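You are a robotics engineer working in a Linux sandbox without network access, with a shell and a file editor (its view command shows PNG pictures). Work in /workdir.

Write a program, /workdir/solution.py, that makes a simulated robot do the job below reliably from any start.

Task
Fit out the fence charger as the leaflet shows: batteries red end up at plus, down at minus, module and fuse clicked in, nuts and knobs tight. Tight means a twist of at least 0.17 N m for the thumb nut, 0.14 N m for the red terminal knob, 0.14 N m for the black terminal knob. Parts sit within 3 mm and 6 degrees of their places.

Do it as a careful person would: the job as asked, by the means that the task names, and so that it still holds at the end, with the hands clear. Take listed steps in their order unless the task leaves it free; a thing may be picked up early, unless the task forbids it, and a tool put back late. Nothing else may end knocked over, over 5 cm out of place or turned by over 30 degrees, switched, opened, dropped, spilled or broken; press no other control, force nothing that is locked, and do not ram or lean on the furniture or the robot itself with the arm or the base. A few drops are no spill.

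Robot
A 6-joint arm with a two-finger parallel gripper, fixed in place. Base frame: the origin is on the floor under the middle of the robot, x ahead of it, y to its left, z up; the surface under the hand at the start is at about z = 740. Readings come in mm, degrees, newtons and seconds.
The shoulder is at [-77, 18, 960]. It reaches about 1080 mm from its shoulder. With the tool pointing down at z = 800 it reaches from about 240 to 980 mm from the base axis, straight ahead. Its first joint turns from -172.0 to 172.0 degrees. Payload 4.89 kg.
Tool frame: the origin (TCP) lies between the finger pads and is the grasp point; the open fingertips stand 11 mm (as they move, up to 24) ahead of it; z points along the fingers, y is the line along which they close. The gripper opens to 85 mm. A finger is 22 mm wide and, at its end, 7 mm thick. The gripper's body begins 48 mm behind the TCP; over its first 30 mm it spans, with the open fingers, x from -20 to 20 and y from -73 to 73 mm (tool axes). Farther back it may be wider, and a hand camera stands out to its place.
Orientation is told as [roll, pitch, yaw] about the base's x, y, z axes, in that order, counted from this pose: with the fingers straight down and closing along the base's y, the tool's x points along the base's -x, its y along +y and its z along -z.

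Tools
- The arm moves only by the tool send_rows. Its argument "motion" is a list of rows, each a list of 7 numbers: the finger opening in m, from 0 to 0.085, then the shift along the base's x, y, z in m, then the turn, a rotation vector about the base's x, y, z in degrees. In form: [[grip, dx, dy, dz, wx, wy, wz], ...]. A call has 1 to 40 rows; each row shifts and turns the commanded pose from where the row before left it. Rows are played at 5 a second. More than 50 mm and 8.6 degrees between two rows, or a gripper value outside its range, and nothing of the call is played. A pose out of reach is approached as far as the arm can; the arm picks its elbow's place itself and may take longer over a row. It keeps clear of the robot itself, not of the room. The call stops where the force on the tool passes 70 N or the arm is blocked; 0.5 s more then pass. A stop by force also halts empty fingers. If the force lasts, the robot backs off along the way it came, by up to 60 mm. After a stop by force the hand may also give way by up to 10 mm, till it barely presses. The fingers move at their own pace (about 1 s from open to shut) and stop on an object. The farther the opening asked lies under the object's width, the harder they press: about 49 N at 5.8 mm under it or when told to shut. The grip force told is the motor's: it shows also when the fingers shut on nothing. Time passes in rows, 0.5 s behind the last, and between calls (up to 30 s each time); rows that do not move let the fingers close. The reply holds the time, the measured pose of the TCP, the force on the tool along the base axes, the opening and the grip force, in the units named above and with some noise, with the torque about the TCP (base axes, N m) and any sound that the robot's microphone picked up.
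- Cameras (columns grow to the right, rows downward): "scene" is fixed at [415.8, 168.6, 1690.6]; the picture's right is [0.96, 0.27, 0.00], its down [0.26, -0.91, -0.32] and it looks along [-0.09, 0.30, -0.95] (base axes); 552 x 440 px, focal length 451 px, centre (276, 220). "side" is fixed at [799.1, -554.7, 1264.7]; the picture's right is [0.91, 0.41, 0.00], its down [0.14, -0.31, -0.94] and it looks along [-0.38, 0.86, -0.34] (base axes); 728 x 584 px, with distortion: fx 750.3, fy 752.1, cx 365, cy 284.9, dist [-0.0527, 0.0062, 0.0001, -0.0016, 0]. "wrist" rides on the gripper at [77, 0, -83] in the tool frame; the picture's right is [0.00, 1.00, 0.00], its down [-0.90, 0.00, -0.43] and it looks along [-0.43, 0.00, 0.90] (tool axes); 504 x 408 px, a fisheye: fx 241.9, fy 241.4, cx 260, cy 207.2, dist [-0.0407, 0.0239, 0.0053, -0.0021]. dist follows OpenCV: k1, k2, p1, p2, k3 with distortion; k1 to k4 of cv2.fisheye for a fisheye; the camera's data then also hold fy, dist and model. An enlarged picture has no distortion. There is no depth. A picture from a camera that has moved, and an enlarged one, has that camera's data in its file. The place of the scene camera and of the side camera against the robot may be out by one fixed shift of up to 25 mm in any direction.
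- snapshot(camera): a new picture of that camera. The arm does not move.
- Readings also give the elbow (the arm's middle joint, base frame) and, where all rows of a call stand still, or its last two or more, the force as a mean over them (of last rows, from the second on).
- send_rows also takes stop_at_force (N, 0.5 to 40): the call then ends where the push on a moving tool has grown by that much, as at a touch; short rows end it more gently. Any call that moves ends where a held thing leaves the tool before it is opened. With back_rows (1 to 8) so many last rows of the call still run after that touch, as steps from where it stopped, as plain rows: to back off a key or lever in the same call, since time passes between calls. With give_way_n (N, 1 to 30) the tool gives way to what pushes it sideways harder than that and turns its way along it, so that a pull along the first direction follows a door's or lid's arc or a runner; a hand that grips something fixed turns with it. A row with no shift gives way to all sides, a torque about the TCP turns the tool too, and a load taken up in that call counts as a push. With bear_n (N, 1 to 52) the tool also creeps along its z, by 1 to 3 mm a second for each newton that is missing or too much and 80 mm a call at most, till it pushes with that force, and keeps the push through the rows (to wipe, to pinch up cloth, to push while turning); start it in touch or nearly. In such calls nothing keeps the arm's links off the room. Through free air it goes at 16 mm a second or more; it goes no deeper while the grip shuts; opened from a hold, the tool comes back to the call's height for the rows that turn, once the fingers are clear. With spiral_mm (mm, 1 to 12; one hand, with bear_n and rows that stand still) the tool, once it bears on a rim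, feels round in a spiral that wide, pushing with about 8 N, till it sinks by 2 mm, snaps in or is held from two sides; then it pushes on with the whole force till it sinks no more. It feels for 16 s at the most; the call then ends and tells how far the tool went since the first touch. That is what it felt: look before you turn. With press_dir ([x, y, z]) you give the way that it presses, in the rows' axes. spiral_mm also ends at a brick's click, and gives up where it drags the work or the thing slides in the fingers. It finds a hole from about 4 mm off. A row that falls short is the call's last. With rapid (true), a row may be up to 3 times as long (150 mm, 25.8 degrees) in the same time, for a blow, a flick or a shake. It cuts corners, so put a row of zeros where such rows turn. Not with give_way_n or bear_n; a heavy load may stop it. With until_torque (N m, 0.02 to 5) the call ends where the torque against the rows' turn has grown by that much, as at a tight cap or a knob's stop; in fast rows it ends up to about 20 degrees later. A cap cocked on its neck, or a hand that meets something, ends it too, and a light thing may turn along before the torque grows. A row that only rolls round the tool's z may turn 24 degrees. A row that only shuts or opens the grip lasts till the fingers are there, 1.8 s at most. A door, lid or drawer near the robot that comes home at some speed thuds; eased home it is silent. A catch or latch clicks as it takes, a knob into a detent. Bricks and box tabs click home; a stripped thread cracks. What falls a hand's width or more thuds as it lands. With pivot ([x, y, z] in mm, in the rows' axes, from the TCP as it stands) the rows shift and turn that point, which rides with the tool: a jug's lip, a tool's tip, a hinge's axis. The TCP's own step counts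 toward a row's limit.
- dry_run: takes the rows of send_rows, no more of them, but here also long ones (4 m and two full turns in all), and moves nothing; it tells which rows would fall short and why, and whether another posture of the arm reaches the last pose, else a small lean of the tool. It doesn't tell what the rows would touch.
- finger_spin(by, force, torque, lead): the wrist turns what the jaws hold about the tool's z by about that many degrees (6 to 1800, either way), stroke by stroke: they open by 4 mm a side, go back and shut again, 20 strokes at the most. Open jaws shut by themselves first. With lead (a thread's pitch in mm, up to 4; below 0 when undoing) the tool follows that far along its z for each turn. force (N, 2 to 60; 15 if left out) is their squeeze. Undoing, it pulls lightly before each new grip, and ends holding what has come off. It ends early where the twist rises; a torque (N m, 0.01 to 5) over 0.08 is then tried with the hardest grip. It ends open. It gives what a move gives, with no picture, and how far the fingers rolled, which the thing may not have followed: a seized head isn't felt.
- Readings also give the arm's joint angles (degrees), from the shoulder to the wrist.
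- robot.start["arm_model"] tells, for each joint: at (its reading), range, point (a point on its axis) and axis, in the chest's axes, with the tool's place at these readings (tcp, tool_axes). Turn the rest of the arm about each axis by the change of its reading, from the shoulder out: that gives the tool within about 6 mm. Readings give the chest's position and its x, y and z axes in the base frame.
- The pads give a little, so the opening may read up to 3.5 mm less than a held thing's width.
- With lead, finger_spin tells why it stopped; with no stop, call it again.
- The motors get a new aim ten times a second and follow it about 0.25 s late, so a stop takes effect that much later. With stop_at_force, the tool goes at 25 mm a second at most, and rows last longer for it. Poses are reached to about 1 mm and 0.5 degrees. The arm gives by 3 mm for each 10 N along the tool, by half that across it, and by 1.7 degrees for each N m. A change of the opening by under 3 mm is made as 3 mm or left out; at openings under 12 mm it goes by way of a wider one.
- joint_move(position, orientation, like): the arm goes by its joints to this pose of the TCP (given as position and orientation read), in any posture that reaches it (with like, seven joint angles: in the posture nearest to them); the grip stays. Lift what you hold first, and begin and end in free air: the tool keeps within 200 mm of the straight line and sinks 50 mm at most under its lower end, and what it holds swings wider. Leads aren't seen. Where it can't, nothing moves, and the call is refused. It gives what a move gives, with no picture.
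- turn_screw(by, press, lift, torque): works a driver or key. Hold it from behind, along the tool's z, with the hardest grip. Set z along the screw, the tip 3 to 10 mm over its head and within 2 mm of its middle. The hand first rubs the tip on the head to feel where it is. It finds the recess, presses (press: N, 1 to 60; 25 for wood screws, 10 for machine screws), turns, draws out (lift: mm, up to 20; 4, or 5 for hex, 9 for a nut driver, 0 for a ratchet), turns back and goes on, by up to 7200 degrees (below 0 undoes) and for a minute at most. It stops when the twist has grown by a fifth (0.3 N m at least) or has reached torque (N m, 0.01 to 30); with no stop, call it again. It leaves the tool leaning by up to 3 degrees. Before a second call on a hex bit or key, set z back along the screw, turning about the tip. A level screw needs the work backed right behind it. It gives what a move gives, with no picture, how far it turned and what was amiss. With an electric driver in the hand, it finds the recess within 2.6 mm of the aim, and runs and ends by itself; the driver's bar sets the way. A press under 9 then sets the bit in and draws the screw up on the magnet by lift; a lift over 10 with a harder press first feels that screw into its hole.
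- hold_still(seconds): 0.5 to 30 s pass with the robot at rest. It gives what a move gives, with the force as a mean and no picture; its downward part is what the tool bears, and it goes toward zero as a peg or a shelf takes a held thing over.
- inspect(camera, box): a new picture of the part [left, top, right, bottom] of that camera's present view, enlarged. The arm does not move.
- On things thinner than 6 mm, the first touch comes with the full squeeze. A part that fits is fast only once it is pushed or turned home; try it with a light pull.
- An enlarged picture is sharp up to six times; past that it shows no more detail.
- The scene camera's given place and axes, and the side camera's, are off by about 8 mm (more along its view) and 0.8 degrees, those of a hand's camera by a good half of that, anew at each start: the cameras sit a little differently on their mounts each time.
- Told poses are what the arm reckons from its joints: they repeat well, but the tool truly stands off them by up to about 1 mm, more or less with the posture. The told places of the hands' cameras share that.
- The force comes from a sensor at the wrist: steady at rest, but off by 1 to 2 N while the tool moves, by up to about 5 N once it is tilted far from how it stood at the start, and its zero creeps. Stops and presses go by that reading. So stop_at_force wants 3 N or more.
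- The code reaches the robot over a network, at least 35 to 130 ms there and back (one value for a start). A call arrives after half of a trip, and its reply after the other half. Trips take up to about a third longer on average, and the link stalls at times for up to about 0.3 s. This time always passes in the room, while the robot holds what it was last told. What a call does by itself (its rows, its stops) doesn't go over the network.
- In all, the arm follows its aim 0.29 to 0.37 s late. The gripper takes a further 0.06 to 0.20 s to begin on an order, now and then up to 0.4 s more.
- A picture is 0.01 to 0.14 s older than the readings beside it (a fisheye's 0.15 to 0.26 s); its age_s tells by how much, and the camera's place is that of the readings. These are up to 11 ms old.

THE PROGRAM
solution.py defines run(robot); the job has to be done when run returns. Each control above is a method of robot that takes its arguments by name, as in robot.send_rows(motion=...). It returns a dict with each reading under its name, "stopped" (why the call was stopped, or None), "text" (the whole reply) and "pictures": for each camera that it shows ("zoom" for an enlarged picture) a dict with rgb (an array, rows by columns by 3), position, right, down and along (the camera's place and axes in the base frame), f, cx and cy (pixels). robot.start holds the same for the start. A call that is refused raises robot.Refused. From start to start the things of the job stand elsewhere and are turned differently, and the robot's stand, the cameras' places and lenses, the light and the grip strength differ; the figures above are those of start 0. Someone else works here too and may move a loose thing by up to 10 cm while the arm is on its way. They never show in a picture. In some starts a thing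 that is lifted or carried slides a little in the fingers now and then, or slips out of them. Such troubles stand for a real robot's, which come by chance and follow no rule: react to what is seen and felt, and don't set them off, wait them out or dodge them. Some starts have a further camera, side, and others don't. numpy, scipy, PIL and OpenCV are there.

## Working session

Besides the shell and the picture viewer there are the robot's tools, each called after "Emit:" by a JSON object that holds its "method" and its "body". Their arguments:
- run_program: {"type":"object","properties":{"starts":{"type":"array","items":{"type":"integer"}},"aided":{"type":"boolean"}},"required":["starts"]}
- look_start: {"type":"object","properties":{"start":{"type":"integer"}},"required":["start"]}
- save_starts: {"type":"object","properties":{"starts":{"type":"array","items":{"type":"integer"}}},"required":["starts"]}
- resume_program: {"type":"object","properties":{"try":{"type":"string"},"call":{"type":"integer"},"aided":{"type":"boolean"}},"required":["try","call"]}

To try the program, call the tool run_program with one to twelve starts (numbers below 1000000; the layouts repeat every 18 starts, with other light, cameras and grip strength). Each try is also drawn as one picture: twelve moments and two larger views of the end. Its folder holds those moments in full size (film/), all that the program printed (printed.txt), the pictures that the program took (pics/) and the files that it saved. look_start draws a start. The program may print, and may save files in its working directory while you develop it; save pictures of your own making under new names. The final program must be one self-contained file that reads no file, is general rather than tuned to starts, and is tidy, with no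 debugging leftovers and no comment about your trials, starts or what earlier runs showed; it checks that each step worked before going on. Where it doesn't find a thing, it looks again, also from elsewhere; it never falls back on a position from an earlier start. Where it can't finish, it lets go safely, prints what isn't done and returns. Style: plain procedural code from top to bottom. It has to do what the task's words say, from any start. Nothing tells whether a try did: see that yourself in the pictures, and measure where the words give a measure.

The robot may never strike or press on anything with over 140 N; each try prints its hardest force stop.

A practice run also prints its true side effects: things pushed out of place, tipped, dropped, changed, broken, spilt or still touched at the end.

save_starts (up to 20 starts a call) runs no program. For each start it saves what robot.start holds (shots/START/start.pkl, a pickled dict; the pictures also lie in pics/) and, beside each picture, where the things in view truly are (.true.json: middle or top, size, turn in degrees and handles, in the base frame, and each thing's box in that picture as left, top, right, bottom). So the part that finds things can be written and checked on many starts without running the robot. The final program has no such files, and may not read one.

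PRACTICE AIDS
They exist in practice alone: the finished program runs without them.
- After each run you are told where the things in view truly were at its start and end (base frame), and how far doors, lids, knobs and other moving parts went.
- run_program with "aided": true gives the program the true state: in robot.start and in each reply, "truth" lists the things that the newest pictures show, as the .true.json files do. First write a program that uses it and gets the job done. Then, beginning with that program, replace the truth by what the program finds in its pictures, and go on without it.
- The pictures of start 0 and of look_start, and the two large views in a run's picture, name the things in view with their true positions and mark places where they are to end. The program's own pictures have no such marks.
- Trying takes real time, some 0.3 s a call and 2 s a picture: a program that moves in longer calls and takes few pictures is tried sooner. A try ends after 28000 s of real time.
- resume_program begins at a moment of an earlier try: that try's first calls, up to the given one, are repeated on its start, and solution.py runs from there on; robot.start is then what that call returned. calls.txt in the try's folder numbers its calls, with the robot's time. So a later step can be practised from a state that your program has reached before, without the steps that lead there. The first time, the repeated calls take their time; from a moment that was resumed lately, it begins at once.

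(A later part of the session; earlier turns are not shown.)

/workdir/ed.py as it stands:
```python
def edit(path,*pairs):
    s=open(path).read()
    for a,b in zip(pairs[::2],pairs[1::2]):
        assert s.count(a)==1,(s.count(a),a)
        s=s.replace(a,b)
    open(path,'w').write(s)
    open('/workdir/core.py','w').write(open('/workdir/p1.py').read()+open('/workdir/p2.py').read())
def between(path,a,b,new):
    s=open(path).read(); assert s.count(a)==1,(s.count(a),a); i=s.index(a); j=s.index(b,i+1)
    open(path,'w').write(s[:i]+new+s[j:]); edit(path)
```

View /workdir/v/a.png

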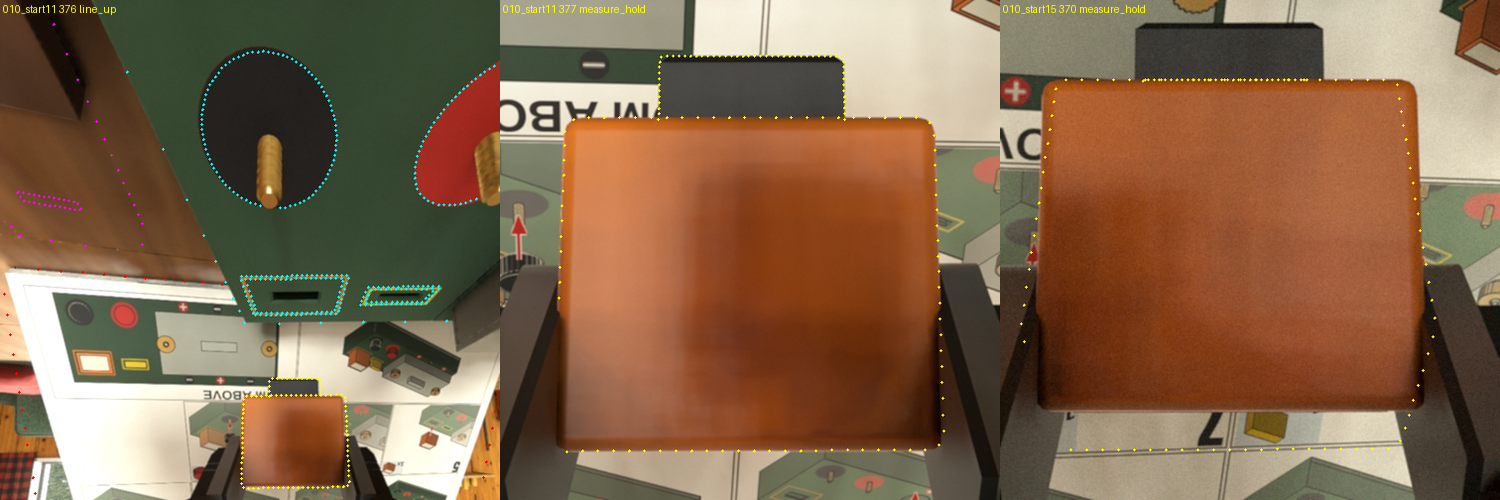

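```bash
cd /workdir && grep "try" runs/010_start11/log.txt | awk '$1>378{printf "%s%s", ($4==0?"\n":" "), $7}'; echo; grep "try" runs/010_start15/log.txt | awk '$1>370{printf "%s%s", ($4==0?"\n":" "), $7}'; echo; for s in 15 3 8; do grep "push\|try\|seen [mf]\|pressed" runs/010_start$s/log.txt | awk '$1>330' | tail -24 | grep -v "try [1-9]" | cut -d' ' -f3- | tr -s ' ' | sed 's/force.*//' | tr '\n' ';' | cut -c1-900; echo; done; grep -h "try" runs/010_start*/log.txt | grep -c "try 0";  grep -c "try 1 " runs/010_start*/log.txt | tr '\n' ' '; grep -h "screwed" runs/010*/log.txt | cut -d' ' -f3- | tr -s ' '| tr '\n' ';'; grep -A3 -B3 "Trying" runs/010_start8/log.txt | tail -8 | cut -c1-120; grep -B8 -m1 "no room" runs/010_start5/log.txt >/dev/null; sed -n '/^8[0-9] /,/^101 /p' runs/010_start5/log.txt | cut -c1-110
```

```text
0.1 -0.2 -0.5 -0.1 0.3 1.0 0.4 0.0 -0.7 -1.5 -0.3 -0.1 -1.1 0.5 0.4 0.3 1.2 0.6 0.6
-0.5 -0.5 0.7 -0.2 1.0 -0.2 0.9 -0.0 0.8 -0.0 0.8 0.5 0.1 -0.7 0.6 0.9 -0.0 0.5 0.2
1.1 0.6 -0.4 0.6 0.2 -0.2 0.8 0.5 -0.4 -0.5 -0.3 0.7 -0.7 0.4 0.4 -0.1 0.7 -0.8 0.7
-0.0 -0.0 0.3 0.4 0.7 -0.7 0.6 0.1 -1.0 -0.7 0.7 -0.0 -1.0 0.5 -0.0 0.8 0.5 0.8 0.8
0.4 -0.7 -0.1 0.3 -0.3 -0.5 -0.3 0.3 0.0 0.0 0.1 -0.2 -1.1 0.4 0.7 0.7 0.7 -0.1 0.4
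0.6 0.2 0.4 -0.1 1.1 0.1 0.6 0.5 -0.6 -0.3 -0.5 0.4 -1.1 0.5 -1.4 -1.2 -1.4 -0.1 -0.3
0.9 -0.1 0.1 -0.3 0.3 -0.5 0.8 -0.8 -0.9 -1.2 -0.2 0.2 -0.1 -0.4 0.4 0.7 -0.3 0.3 0.9
0.1 0.1 0.9 0.5 0.4 -0.6 0.4 -0.2 0.0 -1.4 -0.5 -0.6 -0.8 -0.1 -0.2 -1.4 -0.6 -0.9 -0.5

-0.1 -0.1 -0.6 0.5 0.9 0.5 0.2 0.3 0.4 -0.6 -0.9 0.2 0.1 0.2 0.1 0.4 0.6 0.4 0.7
1.7
 try 0 in by 1.7 ; push 0.1 [0.4 0. 5. ] ; push 1.3 [-0.2 -0.2 8.1] ; push 2.7 [-0. -0. 9.2] ; push 3.3 [-0.3 -0.3 13.4] ; push 4.2 [-0.4 0.3 16.8] ; push 4.7 [-0.5 0.1 19.8] ; push 8.1 [ 1.4 1.2 17.8] snap; seen module height 0.1 score 0.71;

 push 4.6 [ 0.8 1.9 14.2] ; push 5.0 [ 0.1 1.5 17.8] ; push 5.9 [-0.6 0.5 21.7] ; push 9.1 [-0.7 -0.1 19.3] snap; seen module height 4.9 score 0.62;

 try 0 in by 9.3 ; try 0 in by 1.0 ; push -0.0 [-3.4 -0.8 5.5] ; push 0.4 [-2.6 -0.5 8.6] ; push 3.2 [-3.9 -1.9 8.8] ; push 3.2 [-4. -2.8 11.4] ; push 4.3 [-4.1 -3.4 13.8] ; push 8.3 [-4.3 -2.8 12.7] snap; seen module height -0.1 score 0.85; try 0 in by -1.6 ; push 0.3 [-0.1 -0.2 4.5] ; push 0.6 [-2.2 -1.6 8.2] ; push 2.8 [-0.9 -2.5 9.3] ; push 3.2 [-0. -4.2 12.5] ; push 3.8 [-0.2 -4.8 16.6] ; push 4.5 [-2.2 -5.7 19.7] ; push 5.0 [-2.4 -6.2 22.4] ; push 9.1 [-2.1 -3.8 20.2] snap; seen fuse height 8.7 score 0.67; try 0 in by 9.0 ; try 0 in by 8.5 ;

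87
runs/010_start1/log.txt:0 runs/010_start10/log.txt:0 runs/010_start11/log.txt:8 runs/010_start15/log.txt:2 runs/010_start2/log.txt:0 runs/010_start3/log.txt:0 runs/010_start4/log.txt:0 runs/010_start5/log.txt:0 runs/010_start6/log.txt:0 runs/010_start7/log.txt:1 runs/010_start8/log.txt:2 runs/010_start9/log.txt:0  screwed nut 2157 0.35; screwed nut 2147 0.33; screwed nut 2209 0.29; screwed nut 2162 0.31; screwed nut 2141 0.3; screwed nut 2153 0.4; screwed nut 2137 0.32; screwed nut 2145 0.3; screwed red knob 2141 0.55; screwed black knob 2139 0.57; screwed nut 2153 0.3; screwed nut 2149 0.32;--
624 1164s   screwed black knob 2139 0.57
625 1164s   seen black knob height 19.8 score 0.3
627 1168s   seen black knob height 15.9 score 0.31
627 1168s Trying again: the black knob is not on its seat.
629 1170s   case [-0.66 -1.11  0.    0.    0.    0.17] 0.76
673 1244s Stopped: no loose black knob is to be seen.
675 1247s   case [-0.06  0.23  0.    0.    0.    0.06] 0.76
80 154s battery at [641. 461. 761.] 0.85 grip 33 41 1.1 rest True
82 157s   close look [0.3 1.  0.  0.  0.  0.5] 0.79
91 169s   gripped battery gap 32.8 force [0.  0.8 0.2] touched False
94 178s   hold [-0.8  1.3  0.3] [-0.  -0.3 -0.1] 0.95
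101 192s   case [-0.06  0.84  0.    0.    0.   -0.04] 0.85
```

```bash
cd /workdir && wc -l p1.py p2.py dev.py dbg.py ed.py && cat p1.py
```

```text
  516 p1.py
  935 p2.py
   41 dev.py
   32 dbg.py
   10 ed.py
 1534 total
"""Fits out the fence charger: batteries, cover, thumb nuts, pulse module, fuse and terminal knobs.

Everything is measured with the hand camera, which is first calibrated on the markings of the case.
Each part is found by its colour, located by fitting its outline, measured again in the hand,
and set in by feel. Grips and paths are checked against a model of the hand, the arm and the scene.
"""
import functools
import itertools

import cv2
import numpy as np
from scipy.spatial import ConvexHull
from scipy.spatial.transform import Rotation

W = {}  # what is known of the robot and the scene


# ------------------------------------------------------------------ geometry
# Lengths are in mm and angles in degrees. Poses are 4 x 4 matrices.
# A twist is a shift followed by a rotation vector.

X, Y, Z = np.eye(3)
FREE = np.eye(6)
ON_TABLE = FREE[[0, 1, 5]]
inv = np.linalg.inv
norm = np.linalg.norm


def shift(v):
    pose = np.eye(4)
    pose[:3, 3] = v
    return pose


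def turn(v):
    pose = np.eye(4)
    pose[:3, :3] = cv2.Rodrigues(np.radians(v))[0]
    return pose


def turn_of(pose):
    return Rotation.from_matrix(pose[:3, :3]).as_rotvec(degrees=True)


def apply(pose, points):
    return np.asarray(points) @ pose[:3, :3].T + pose[:3, 3]


def heading(v):
    return np.degrees(np.arctan2(v[1], v[0]))


def towards(angle):
    return turn(angle * Z)[:3, 0]


def wrap(angle):
    return (angle + 180) % 360 - 180


def raised(pose, height):
    return shift(height * Z) @ pose


def nudged(pose, twist):
    """The pose shifted by twist[:3] and turned about its own origin by twist[3:]."""
    result = turn(twist[3:]) @ pose
    result[:3, 3] = pose[:3, 3] + twist[:3]
    return result


def twist_between(a, b):
    return np.r_[b[:3, 3] - a[:3, 3], turn_of(b @ inv(a))]


def level_grid(middle, half, step):
    d = np.arange(-half, half + step / 2, step)
    x, y = np.meshgrid(d, d)
    return np.dstack([x, y, 0 * x]) + middle


def block(length, width, low, high, x=0., y=0., bevel=0.):
    half = np.array([length, width, high - low]) / 2
    signs = np.array([[i, j, k] for i in (-1, 1) for j in (-1, 1) for k in (-1, 1)])
    corners = np.vstack([signs * (half - bevel * (1 - axis)) for axis in (X, Y, Z)])
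    return np.unique(corners + [x, y, (low + high) / 2], axis=0)


def lathe(profile, x=0., y=0.):
    a = np.radians(np.arange(0, 360, 10))
    return np.vstack([np.c_[x + r * np.cos(a), y + r * np.sin(a), z + 0 * a] for r, z in profile])


def planes_of(points):
    return np.unique(ConvexHull(points).equations.round(6), axis=0)


def solid(points, colour=None):
    """A convex piece. Only pieces with a colour are looked for in pictures."""
    return dict(points=points, colour=colour, planes=planes_of(points), face=0)


def mark(points, colour=None, face=1):
    """A flat outline, seen from above (face 1) or from below (face -1)."""
    return dict(points=points, colour=colour, planes=None, face=face)


# ------------------------------------------------------------------ the kit
# A part's origin is the middle of its lower end, with z up (a battery's red end is its top).
# The case's origin is the middle of its top, with x towards the sockets.

UPRIGHT, ON_SIDE, ON_EDGE, UPTURNED = np.eye(4), turn(90 * X), turn(90 * Y), turn(180 * X)
CASE_HEIGHT = 48.
BORES = [(x, y) for y in (-23.6, 23.6) for x in (-107.2, -60., -12.8)]
SIGNS = [(x, np.sign(y) * 54.1) for x, y in BORES]
BORE_DEPTH, BATTERY_LENGTH = 39.8, 61.5
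SEATS = {
    'cover': [shift([-60, 0, 0])],
    'nut': [shift([16, 0, 26.5]), shift([-136, 0, 26.5])],
    'module': [shift([117.1, 32, -10])],
    'fuse': [shift([62.1, 32, -10])],
    'red knob': [shift([65.9, -38, 0])],
    'black knob': [shift([122.1, -38, 0])],
}
# How far over its seat a part first meets what it goes onto or into.
ENTRY = {'battery': BORE_DEPTH, 'cover': 18.5, 'nut': 15.5, 'module': 10, 'fuse': 10, 'red knob': 16, 'black knob': 16}
THREADED = ('nut', 'red knob', 'black knob')
ROUND = ('battery', *THREADED)
TIGHT = 0.28  # N m, safely over the least twist asked for any nut or knob

KNOB = [(13.3, 4.2), (13.3, 16.5), (12.6, 19.5), (8, 21), (3, 21.9)]
LEAFLET_FRONT = np.array([[x, y, z] for x in (-210., 210.) for y, z in ((0, 0), (96.5, 265))])
SHAPES = {
    'case': [mark(block(300, 124, 0, 0), 'green'), solid(block(300, 124, -CASE_HEIGHT, 0))]
    + [solid(lathe([(3, 0), (3, 42)], *seat[:2, 3])) for seat in SEATS['nut']]
    + [solid(lathe([(3, 0), (3, 16)], *SEATS[c + ' knob'][0][:2, 3])) for c in ('red', 'black')]
    + [mark(lathe([(17, 0)], *SEATS[c + ' knob'][0][:2, 3]), c) for c in ('red', 'black')]
    + [mark(lathe([(6.4, 0)], *xy)) for xy in SIGNS] + [mark(lathe([(16.7, 0)], *xy)) for xy in BORES]
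    + [mark(block(length - line, width - line, 0, 0, *SEATS[kind][0][:2, 3]))
       for kind, length, width in (('module', 50.7, 36.7), ('fuse', 36.7, 16.7)) for line in (0, 4.4)],
    'battery': [solid(lathe([(15.6, 0), (16.55, 1), (16.55, 41.5)]), 'blue'),
                solid(lathe([(16.55, 41.5), (16.55, 58.6), (15.6, 59.6)]), 'red'),
                mark(lathe([(4.65, BATTERY_LENGTH)])), mark(lathe([(11, 0)]), face=-1)],
    'cover': [solid(block(172, 92, 0, 26.5, bevel=.4), 'grey'), solid(block(50, 14, 26.5, 42.5))]
    + [mark(lathe([(3.75, 26.5)], x)) for x in (-76, 76)],
    'nut': [solid(lathe([(12, 4), (12, 14)])), solid(lathe([(8, 0), (8, 4)])),
            mark(lathe([(12.28, 14)]), 'brass'), mark(lathe([(4.2, 14)]))],
    'red knob': [solid(lathe(KNOB), 'red'), solid(lathe([(9, 0), (9, 4.2)]))],
    'black knob': [solid(lathe(KNOB), 'black'), solid(lathe([(9, 0), (9, 4.2)]))],
    'module': [solid(block(43.9, 29.7, 10, 48, bevel=1.1), 'orange'), solid(block(24.2, 8, 0, 10, bevel=.3), 'black')],
    'fuse': [solid(block(29, 8.9, 10, 32, bevel=.75), 'yellow'), solid(block(20, 2.5, .6, 10), 'grey')],
    'holder': [solid(block(56, 112, 0, 16), 'brown'),
               mark(block(25.5, 9.5, 16, 16, y=30), 'dark'), mark(block(22, 4.5, 16, 16, y=-30), 'dark')],
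    'leaflet': [mark(LEAFLET_FRONT, 'grey'), solid(np.vstack([LEAFLET_FRONT, LEAFLET_FRONT[::2] + 193 * Y]))],
}

# Ranges of log(red / green), log(blue / green) and log(green), counted from the table's wood.
COLOURS = {
    'wood': [(-.05, .05), (-.08, .15), (-.7, .6)],
    'brown': [(-.02, .12), (.14, .22), (-1.2, -.08)],
    'dark': [(-.4, .3), (-.1, .5), (-3., -.7)],
    'green': [(-.8, -.52), (.05, .22), (-1., .5)],
    'blue': [(-.85, -.48), (.54, 1.), (-.8, .8)],
    'red': [(.35, 1.), (.15, .42), (-1., .5)],
    'brass': [(-.2, -.07), (-.45, -.2), (.15, 1.)],
    'orange': [(.11, .35), (-.5, -.13), (-.4, .8)],
    'yellow': [(-.42, -.19), (-1.6, -.42), (.1, 1.3)],
    'black': [(-.42, -.24), (.28, .48), (-1.6, -.1)],
    'grey': [(-.44, -.28), (.27, .46), (.25, 1.4)],
}
# The colour and width of the patch that gives each loose thing away.
PATCHES = {
    'battery': ('blue', 28), 'cover': ('grey', 80), 'module': ('orange', 34), 'fuse': ('yellow', 14),
    'nut': ('brass', 20), 'red knob': ('red', 20), 'black knob': ('black', 18), 'holder': ('brown', 50),
}
LEAST_SCORE = {'cover': .7, 'module': .46, 'holder': .35}
# How a thing may rest, likeliest first: orientation, height of its origin over the table,
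# and the turn about the vertical after which it looks the same.
KNOB_RESTS = [(UPRIGHT, 0, 0), (ON_SIDE, 13, 360)]
RESTS = {
    'battery': [(ON_SIDE, 22, 360), (ON_SIDE, 16.5, 360), (UPRIGHT, 0, 0), (UPTURNED, 60, 0)],
    'cover': [(UPRIGHT, 0, 180)],
    'nut': [(UPRIGHT, 0, 0)],
    'module': [(ON_SIDE, 15, 360), (UPRIGHT, 6, 180), (ON_EDGE, 22, 360), (UPTURNED, 48, 180)],
    'fuse': [(ON_SIDE, 4.5, 360), (UPRIGHT, 6, 180)],
    'red knob': KNOB_RESTS, 'black knob': KNOB_RESTS,
    'holder': [(UPRIGHT, 0, 360)],
}
# How a part is gripped: its widths along its own y and x, and the heights on its axis at which
# the fingers take it from its top, from its side and from its bottom.
KNOB_GRIP = ((25, 25), (13, 12, 12))
GRIPS = {
    'battery': ((33, 33), (44.5, 30, 15.5)), 'cover': ((14, None), (35, 35, 35)), 'nut': ((24, 24), (8, 9, 9)),
    'module': ((30, 44), (36, 29, 24)), 'fuse': ((9, 29), (24, 22, 20)),
    'red knob': KNOB_GRIP, 'black knob': KNOB_GRIP,
}


def size_of(kind):
    return np.ptp(np.vstack([piece['points'] for piece in SHAPES[kind]]), axis=0).max()


def middle_of(kind, pose):
    return apply(pose, SHAPES[kind][0]['points'].mean(0))


def solids_of(kind):
    return [piece for piece in SHAPES[kind] if not piece['face']]


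def planes_at(things):
    return [piece['planes'] @ inv(pose) for kind, pose in things for piece in solids_of(kind)]


def corners_at(things):
    return [apply(pose, piece['points']) for kind, pose in things for piece in solids_of(kind)]


def fitted_parts():
    return [(kind, W['case'] @ seat) for kind, seat in W['fitted']]


# ------------------------------------------------------------------ measuring in pictures

def view_of(picture, on_hand):
    told = shift(picture['position'])
    told[:3, :3] = Rotation.from_matrix([picture['right'], picture['down'], picture['along']]).as_matrix().T
    return dict(rgb=picture['rgb'].astype(np.float32), told=told, on_hand=on_hand, hand=[], screens=[],
                f=picture['f'], centre=np.array([picture['cx'], picture['cy']]))


def eye_of(view):
    return view['told'] @ W['mount'] if view['on_hand'] else view['told']


def project(view, points):
    c = apply(inv(eye_of(view)), points)
    return view['f'] * c[..., :2] / np.maximum(c[..., 2:], 1.) + view['centre']


def on_level(view, pixel, height):
    eye = eye_of(view)
    ray = eye[:3, :3] @ np.r_[(pixel - view['centre']) / view['f'], 1]
    return eye[:3, 3] + ray * (height - eye[2, 3]) / min(ray[2], -.05)


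def scale_at(view, point):
    """Pixels per mm."""
    return view['f'] / max(apply(inv(eye_of(view)), point)[2], 1.)


def frame_of(view):
    return np.array(view['rgb'].shape[1::-1])


def in_frame(view, pixels, margin=0.):
    return ((pixels > margin) & (pixels < frame_of(view) - 1 - margin)).all(-1)


def sample(image, pixels):
    pixels = pixels.astype(np.float32)
    return cv2.remap(image, pixels[..., 0], pixels[..., 1], cv2.INTER_LINEAR, borderMode=cv2.BORDER_REPLICATE)


def covered(view, bodies):
    """A mask of the pixels that these convex bodies take up."""
    mask = np.zeros(view['rgb'].shape[:2], np.uint8)
    for corners in bodies:
        pixels = np.clip(project(view, corners), -1e4, 1e4).astype(np.int32)
        cv2.fillConvexPoly(mask, cv2.convexHull(pixels), 1)
    return cv2.dilate(mask, np.ones((5, 5), np.uint8)) > 0


def colour_map(view, name):
    """How well each pixel matches a colour, from 0 to 1."""
    if 'tones' not in view:
        rgb = cv2.GaussianBlur(view['rgb'], (0, 0), 1.)
        r, g, b = np.log(rgb + 6).transpose(2, 0, 1)
        tones = np.dstack([r - g, b - g, g])
        wood = (abs(tones[..., 0] - .42) < .14) & (abs(tones[..., 1] + .48) < .2) & (rgb[..., 0] < 245)
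        if wood.mean() > .25:
            W['wood'] = np.median(tones[wood], axis=0)
        sums = np.dstack([(tones - W['wood']) * wood[..., None], np.float32(wood)])[::8, ::8]
        sums = cv2.resize(cv2.GaussianBlur(sums, (0, 0), 6), wood.shape[::-1])
        view['tones'] = tones - W['wood'] - sums[..., :3] / (sums[..., 3:] + .1)
        view['clipped'] = rgb[..., 0] > 246
    if name not in view:
        low, high = np.array(COLOURS[name], np.float32).T
        under, over = np.maximum(low - view['tones'], 0), np.maximum(view['tones'] - high, 0)
        if name in ('orange', 'yellow', 'red'):  # a clipped channel hides how strong these are
            under[..., 0] *= np.where(view['clipped'], .08, 1)
            over[..., 1] *= np.where(view['clipped'], .3, 1)
        view[name] = np.exp(-(((under + over) / np.float32([.06, .08, .15])) ** 2).sum(2))
    return view[name]


def screened(eye, points, planes):
    """Which points a convex body hides from the eye."""
    a = planes[:, :3] @ eye + planes[:, 3] + .3
    b = points @ planes[:, :3].T + planes[:, 3] + .3
    t = a / np.where(abs(a - b) < 1e-9, 1e-9, a - b)
    enter = np.where((a > 0) & (b <= 0), t, 0).max(1)
    leave = np.where((a <= 0) & (b > 0), t, 1).min(1)
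    return (enter < leave) & ~((a > 0) & (b > 0)).any(1)


def outline(kind, pose, view, others=()):
    """Points on a thing's outlines: places, pixels, outward normals, piece numbers, and which are in sight."""
    eye = eye_of(view)[:3, 3]
    own_eye = apply(inv(pose), eye)
    found = [np.zeros((0, 6))]
    for number, piece in enumerate(SHAPES[kind]):
        points = piece['points']
        if (own_eye[2] - points[0, 2]) * piece['face'] < 10 if piece['face'] else not piece['colour']:
            continue
        pixels = project(view, apply(pose, points))
        first = cv2.convexHull(pixels.astype(np.float32), returnPoints=False)[:, 0]
        second = np.roll(first, -1)
        side = pixels[second] - pixels[first]
        ends = np.r_[0, np.cumsum(norm(side, axis=1))]
        count = int(np.clip(ends[-1] / 5, 10, 90))
        k, share = np.divmod(np.interp((np.arange(count) + .5) / count * ends[-1], ends, np.arange(len(ends))), 1)
        k = k.astype(int)
        own = points[first[k]] + share[:, None] * (points[second[k]] - points[first[k]])
        hidden = np.zeros(count, bool)
        for other in solids_of(kind):
            if other is not piece:
                hidden |= screened(own_eye, own, other['planes'])
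        normals = side[k, ::-1] * [1, -1] / norm(side[k], axis=1)[:, None]
        found.append(np.c_[apply(pose, own), normals, np.full(count, number)][~hidden])
    found = np.vstack(found)
    places = found[:, :3]
    pixels = project(view, places)
    seen = in_frame(view, pixels, 3)
    for planes in (*view['screens'], *others):
        seen &= ~screened(eye, places, planes)
    return places, pixels, found[:, 3:5], found[:, 5].astype(int), seen


def edge_offsets(view, pixels, normals, reach):
    """How far along each normal the clearest colour edge lies, and how strong it is."""
    s = np.arange(-reach - 1.5, reach + 1.6, .5)
    line = pixels[:, None] + s[:, None] * normals[:, None]
    along = (normals[:, ::-1] * [1, -1])[:, None]
    profile = sum(sample(view['rgb'], line + k * along) for k in (-1, 0, 1)) / 3
    strength = norm(profile[:, 4:] - profile[:, :-4], axis=2)
    s = s[2:-2]
    rows = np.arange(len(pixels))
    k = (strength * np.exp(-.5 * (s / reach) ** 2))[:, 1:-1].argmax(1) + 1
    a, b, c = strength[rows, k - 1], strength[rows, k], strength[rows, k + 1]
    return s[k] + .5 * np.clip(.5 * (a - c) / np.minimum(a - 2 * b + c, -1e-6), -1, 1), b


def refine(kind, pose, views, freedoms, reach, others=(), calibrate=False):
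    """Moves a thing along the given twists till its outlines lie on edges within reach (mm) in the views.

    A shorter twist is a stiffer freedom. Gives the pose and the share of the outline with an edge
    under it. With calibrate, the hand camera's seat on its mount is adjusted as well.
    """
    scale = scale_at(views[0], pose[:3, 3])
    moved = np.zeros(len(freedoms) + 6 * calibrate)
    support = 0.
    for share in (1, 1, .6, .4, .25, .15, .15):
        span = max(2.5, share * reach * scale)
        slopes, misses, weights = [], [], []
        for view in views:
            places, pixels, normals, _, seen = outline(kind, pose, view, others)
            if seen.sum() < 8:
                continue
            places, normals = places[seen], normals[seen]
            offsets, strength = edge_offsets(view, pixels[seen], normals, span)
            eye = eye_of(view)
            c = apply(inv(eye), places)
            own = view['f'] / c[:, 2:] * np.c_[normals, -(normals * c[:, :2]).sum(1) / c[:, 2]]
            world = own @ eye[:3, :3].T
            slope = np.c_[world, np.radians(np.cross(places - pose[:3, 3], world))] @ freedoms.T
            slopes.append(np.c_[slope, -own, -np.radians(np.cross(c, own))] if calibrate else slope)
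            misses.append(offsets)
            weights.append(np.clip((strength - 6) / 25, 0, 1))
        if not slopes:
            return pose, 0.
        slope, miss, weight = np.vstack(slopes), np.concatenate(misses), np.concatenate(weights)
        step = np.zeros(len(moved))
        for tolerance in (1., .5, .25, .25):
            w = weight / (1 + ((miss - slope @ step) / max(.5, tolerance * span)) ** 2)
            step = np.linalg.solve(slope.T @ (w[:, None] * slope) + .05 * np.eye(len(step)),
                                   slope.T @ (w * miss) - .05 * moved)
        moved += step
        pose = nudged(pose, step[:len(freedoms)] @ freedoms)
        if calibrate:
            W['mount'] = W['mount'] @ shift(step[-6:-3]) @ turn(step[-3:])
        support = np.mean((abs(miss - slope @ step) < max(1.2, .3 * scale)) & (weight > .3))
    return pose, support


def match(kind, pose, view, margin, shifts, others=()):
    """For each shift of a thing, how well its colours fill its outline and end there."""
    places, _, normals, numbers, seen = outline(kind, pose, view, others)
    total, count = np.zeros(len(shifts)), 0
    for number, piece in enumerate(SHAPES[kind]):
        use = (numbers == number) & seen
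        if piece['colour'] and use.any():
            pixels = project(view, places[use] + shifts[:, None])
            across = normals[use] * max(1.5, margin * scale_at(view, places[use].mean(0)))
            inner, outer = pixels - across, pixels + across
            likeness = colour_map(view, piece['colour'])
            contrast = np.clip(norm(sample(view['rgb'], inner) - sample(view['rgb'], outer), axis=2) / 40, 0, 1)
            total += (contrast * (.25 + .75 * sample(likeness, inner)) * (1 - .7 * sample(likeness, outer))).sum(1)
            count += use.sum()
    return total / max(count, 1) * min(1, seen.sum() / (.6 * len(seen) + 1))


def best_match(kind, poses, view, reach, others=(), margin=None, plane=UPRIGHT, freedoms=ON_TABLE):
    """The best of these poses, each tried within reach in the plane and then fitted, and its score."""
    margin = margin or np.clip(size_of(kind) / 14, 1.8, 7)
    shifts = level_grid(np.zeros(3), margin * np.ceil(reach / margin), margin).reshape(-1, 3) @ plane[:3, :3].T
    scores = np.array([match(kind, pose, view, margin, shifts, others) for pose in poses])
    i, k = np.unravel_index(scores.argmax(), scores.shape)
    pose = shift(shifts[k]) @ poses[i]
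    if scores[i, k] < .15:
        return pose, 0.
    pose, support = refine(kind, pose, [view], freedoms, 1.2 * margin, others)
    return pose, np.sqrt(support * match(kind, pose, view, 1.8, np.zeros((1, 3)), others)[0])


def identify(kind, view, pixel, reach, others):
    """The likeliest resting pose of a thing seen about this pixel, and its score."""
    results = []
    for rank, (orientation, height, period) in enumerate(RESTS[kind]):
        rest = raised(orientation, W['table'] + height)
        middle = middle_of(kind, rest)
        place = on_level(view, pixel, middle[2])
        poses = [shift(place) @ turn(yaw * Z) @ shift(-middle) @ rest for yaw in range(0, max(period, 1), 12)]
        pose, score = best_match(kind, poses, view, reach, others)
        results.append((pose, score - .015 * rank))
    return max(results, key=lambda result: result[1])


def table_mask(view):
    wood = cv2.morphologyEx(np.uint8(colour_map(view, 'wood') > .5), cv2.MORPH_OPEN, np.ones((9, 9), np.uint8))
    mask = np.zeros_like(wood)
    if wood.any():
        cv2.fillConvexPoly(mask, cv2.convexHull(cv2.findNonZero(wood)), 1)
    return mask > 0


def patches(view, kind, allowed):
    """The pixels at which patches of the kind's colour stand out, clearest first."""
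    colour, width = PATCHES[kind]
    scale = scale_at(view, on_level(view, frame_of(view) / 2, W['table']))
    size = max(3, int(width * scale))
    likeness = colour_map(view, colour) * allowed
    share = cv2.blur(likeness, (size, size)) - .8 * cv2.blur(likeness, (3 * size, 3 * size))
    share = cv2.GaussianBlur(share, (0, 0), size / 6)
    found = []
    while len(found) < 8 and share.max() > .15:
        row, column = np.unravel_index(share.argmax(), share.shape)
        found.append(np.array([column, row], float))
        cv2.circle(share, (int(column), int(row)), int(1.25 * max(size, 20 * scale)), 0, -1)
    return found


def things_in(view):
    """The loose things in a view, and a mask of the table that it shows."""
    fixed = [('case', W['case']), ('leaflet', W['leaflet'])] + fitted_parts()
    shown = table_mask(view) & ~covered(view, view['hand'] + corners_at(fixed))
    allowed = shown.copy()
    things = []
    for kind in PATCHES:
        for pixel in patches(view, kind, allowed):
            if not allowed[int(pixel[1]), int(pixel[0])]:
                continue
            before = [(t['kind'], t['pose']) for t in things if t['kind'] != kind]
            pose, score = identify(kind, view, pixel, .35 * PATCHES[kind][1] + 3, planes_at(fixed[:1] + before))
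            if score > LEAST_SCORE.get(kind, .55):
                things.append(dict(kind=kind, pose=pose, score=score))
                if score > .65:
                    allowed &= ~covered(view, corners_at([(kind, pose)]))
    return things, shown


def green_patch(view):
    """Middle, heading and area of the largest green patch at the height of the case's top."""
    grid = level_grid(on_level(view, frame_of(view) / 2, W['table'] + CASE_HEIGHT), 750, 3.)
    pixels = project(view, grid)
    green = np.uint8((sample(colour_map(view, 'green'), pixels) > .4) & in_frame(view, pixels))
    green = cv2.morphologyEx(green, cv2.MORPH_CLOSE, np.ones((3, 3), np.uint8))
    rims = cv2.findContours(green, cv2.RETR_EXTERNAL, cv2.CHAIN_APPROX_SIMPLE)[0]
    if not rims:
        return None, 0., 0.
    rim = max(rims, key=cv2.contourArea)
    (x, y), (a, b), angle = cv2.minAreaRect(rim)
    return grid[0, 0] + [3 * x, 3 * y, 0], angle + 90 * (b > a), 9 * cv2.contourArea(rim)


def case_in(view):
    middle, yaw, area = green_patch(view)
    if area < 12000:
        return None, 0.
    results = []
    for flip in (0, 180):
        poses = [shift(middle) @ turn((yaw + flip + extra) * Z) for extra in range(-9, 10, 3)]
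        pose = best_match('case', poses, view, 24, margin=4.)[0]
        results.append(refine('case', pose, [view], FREE[[0, 1, 2, 5]], 4.))
    return max(results, key=lambda result: result[1])


def plus_bores(view, case):
    """Which bores are marked with a red plus; None unless all six signs are plain."""
    rings = np.array([lathe([(5.2, 0)], *xy) for xy in SIGNS])
    pixels = project(view, apply(case, rings))
    r, g, b = sample(view['rgb'], pixels).mean(1).T + 6
    redness = np.log(r / g)
    if in_frame(view, pixels).all() and ((redness > .4) | (abs(redness) < .25)).all():
        return list(redness > .4)
    return None
```

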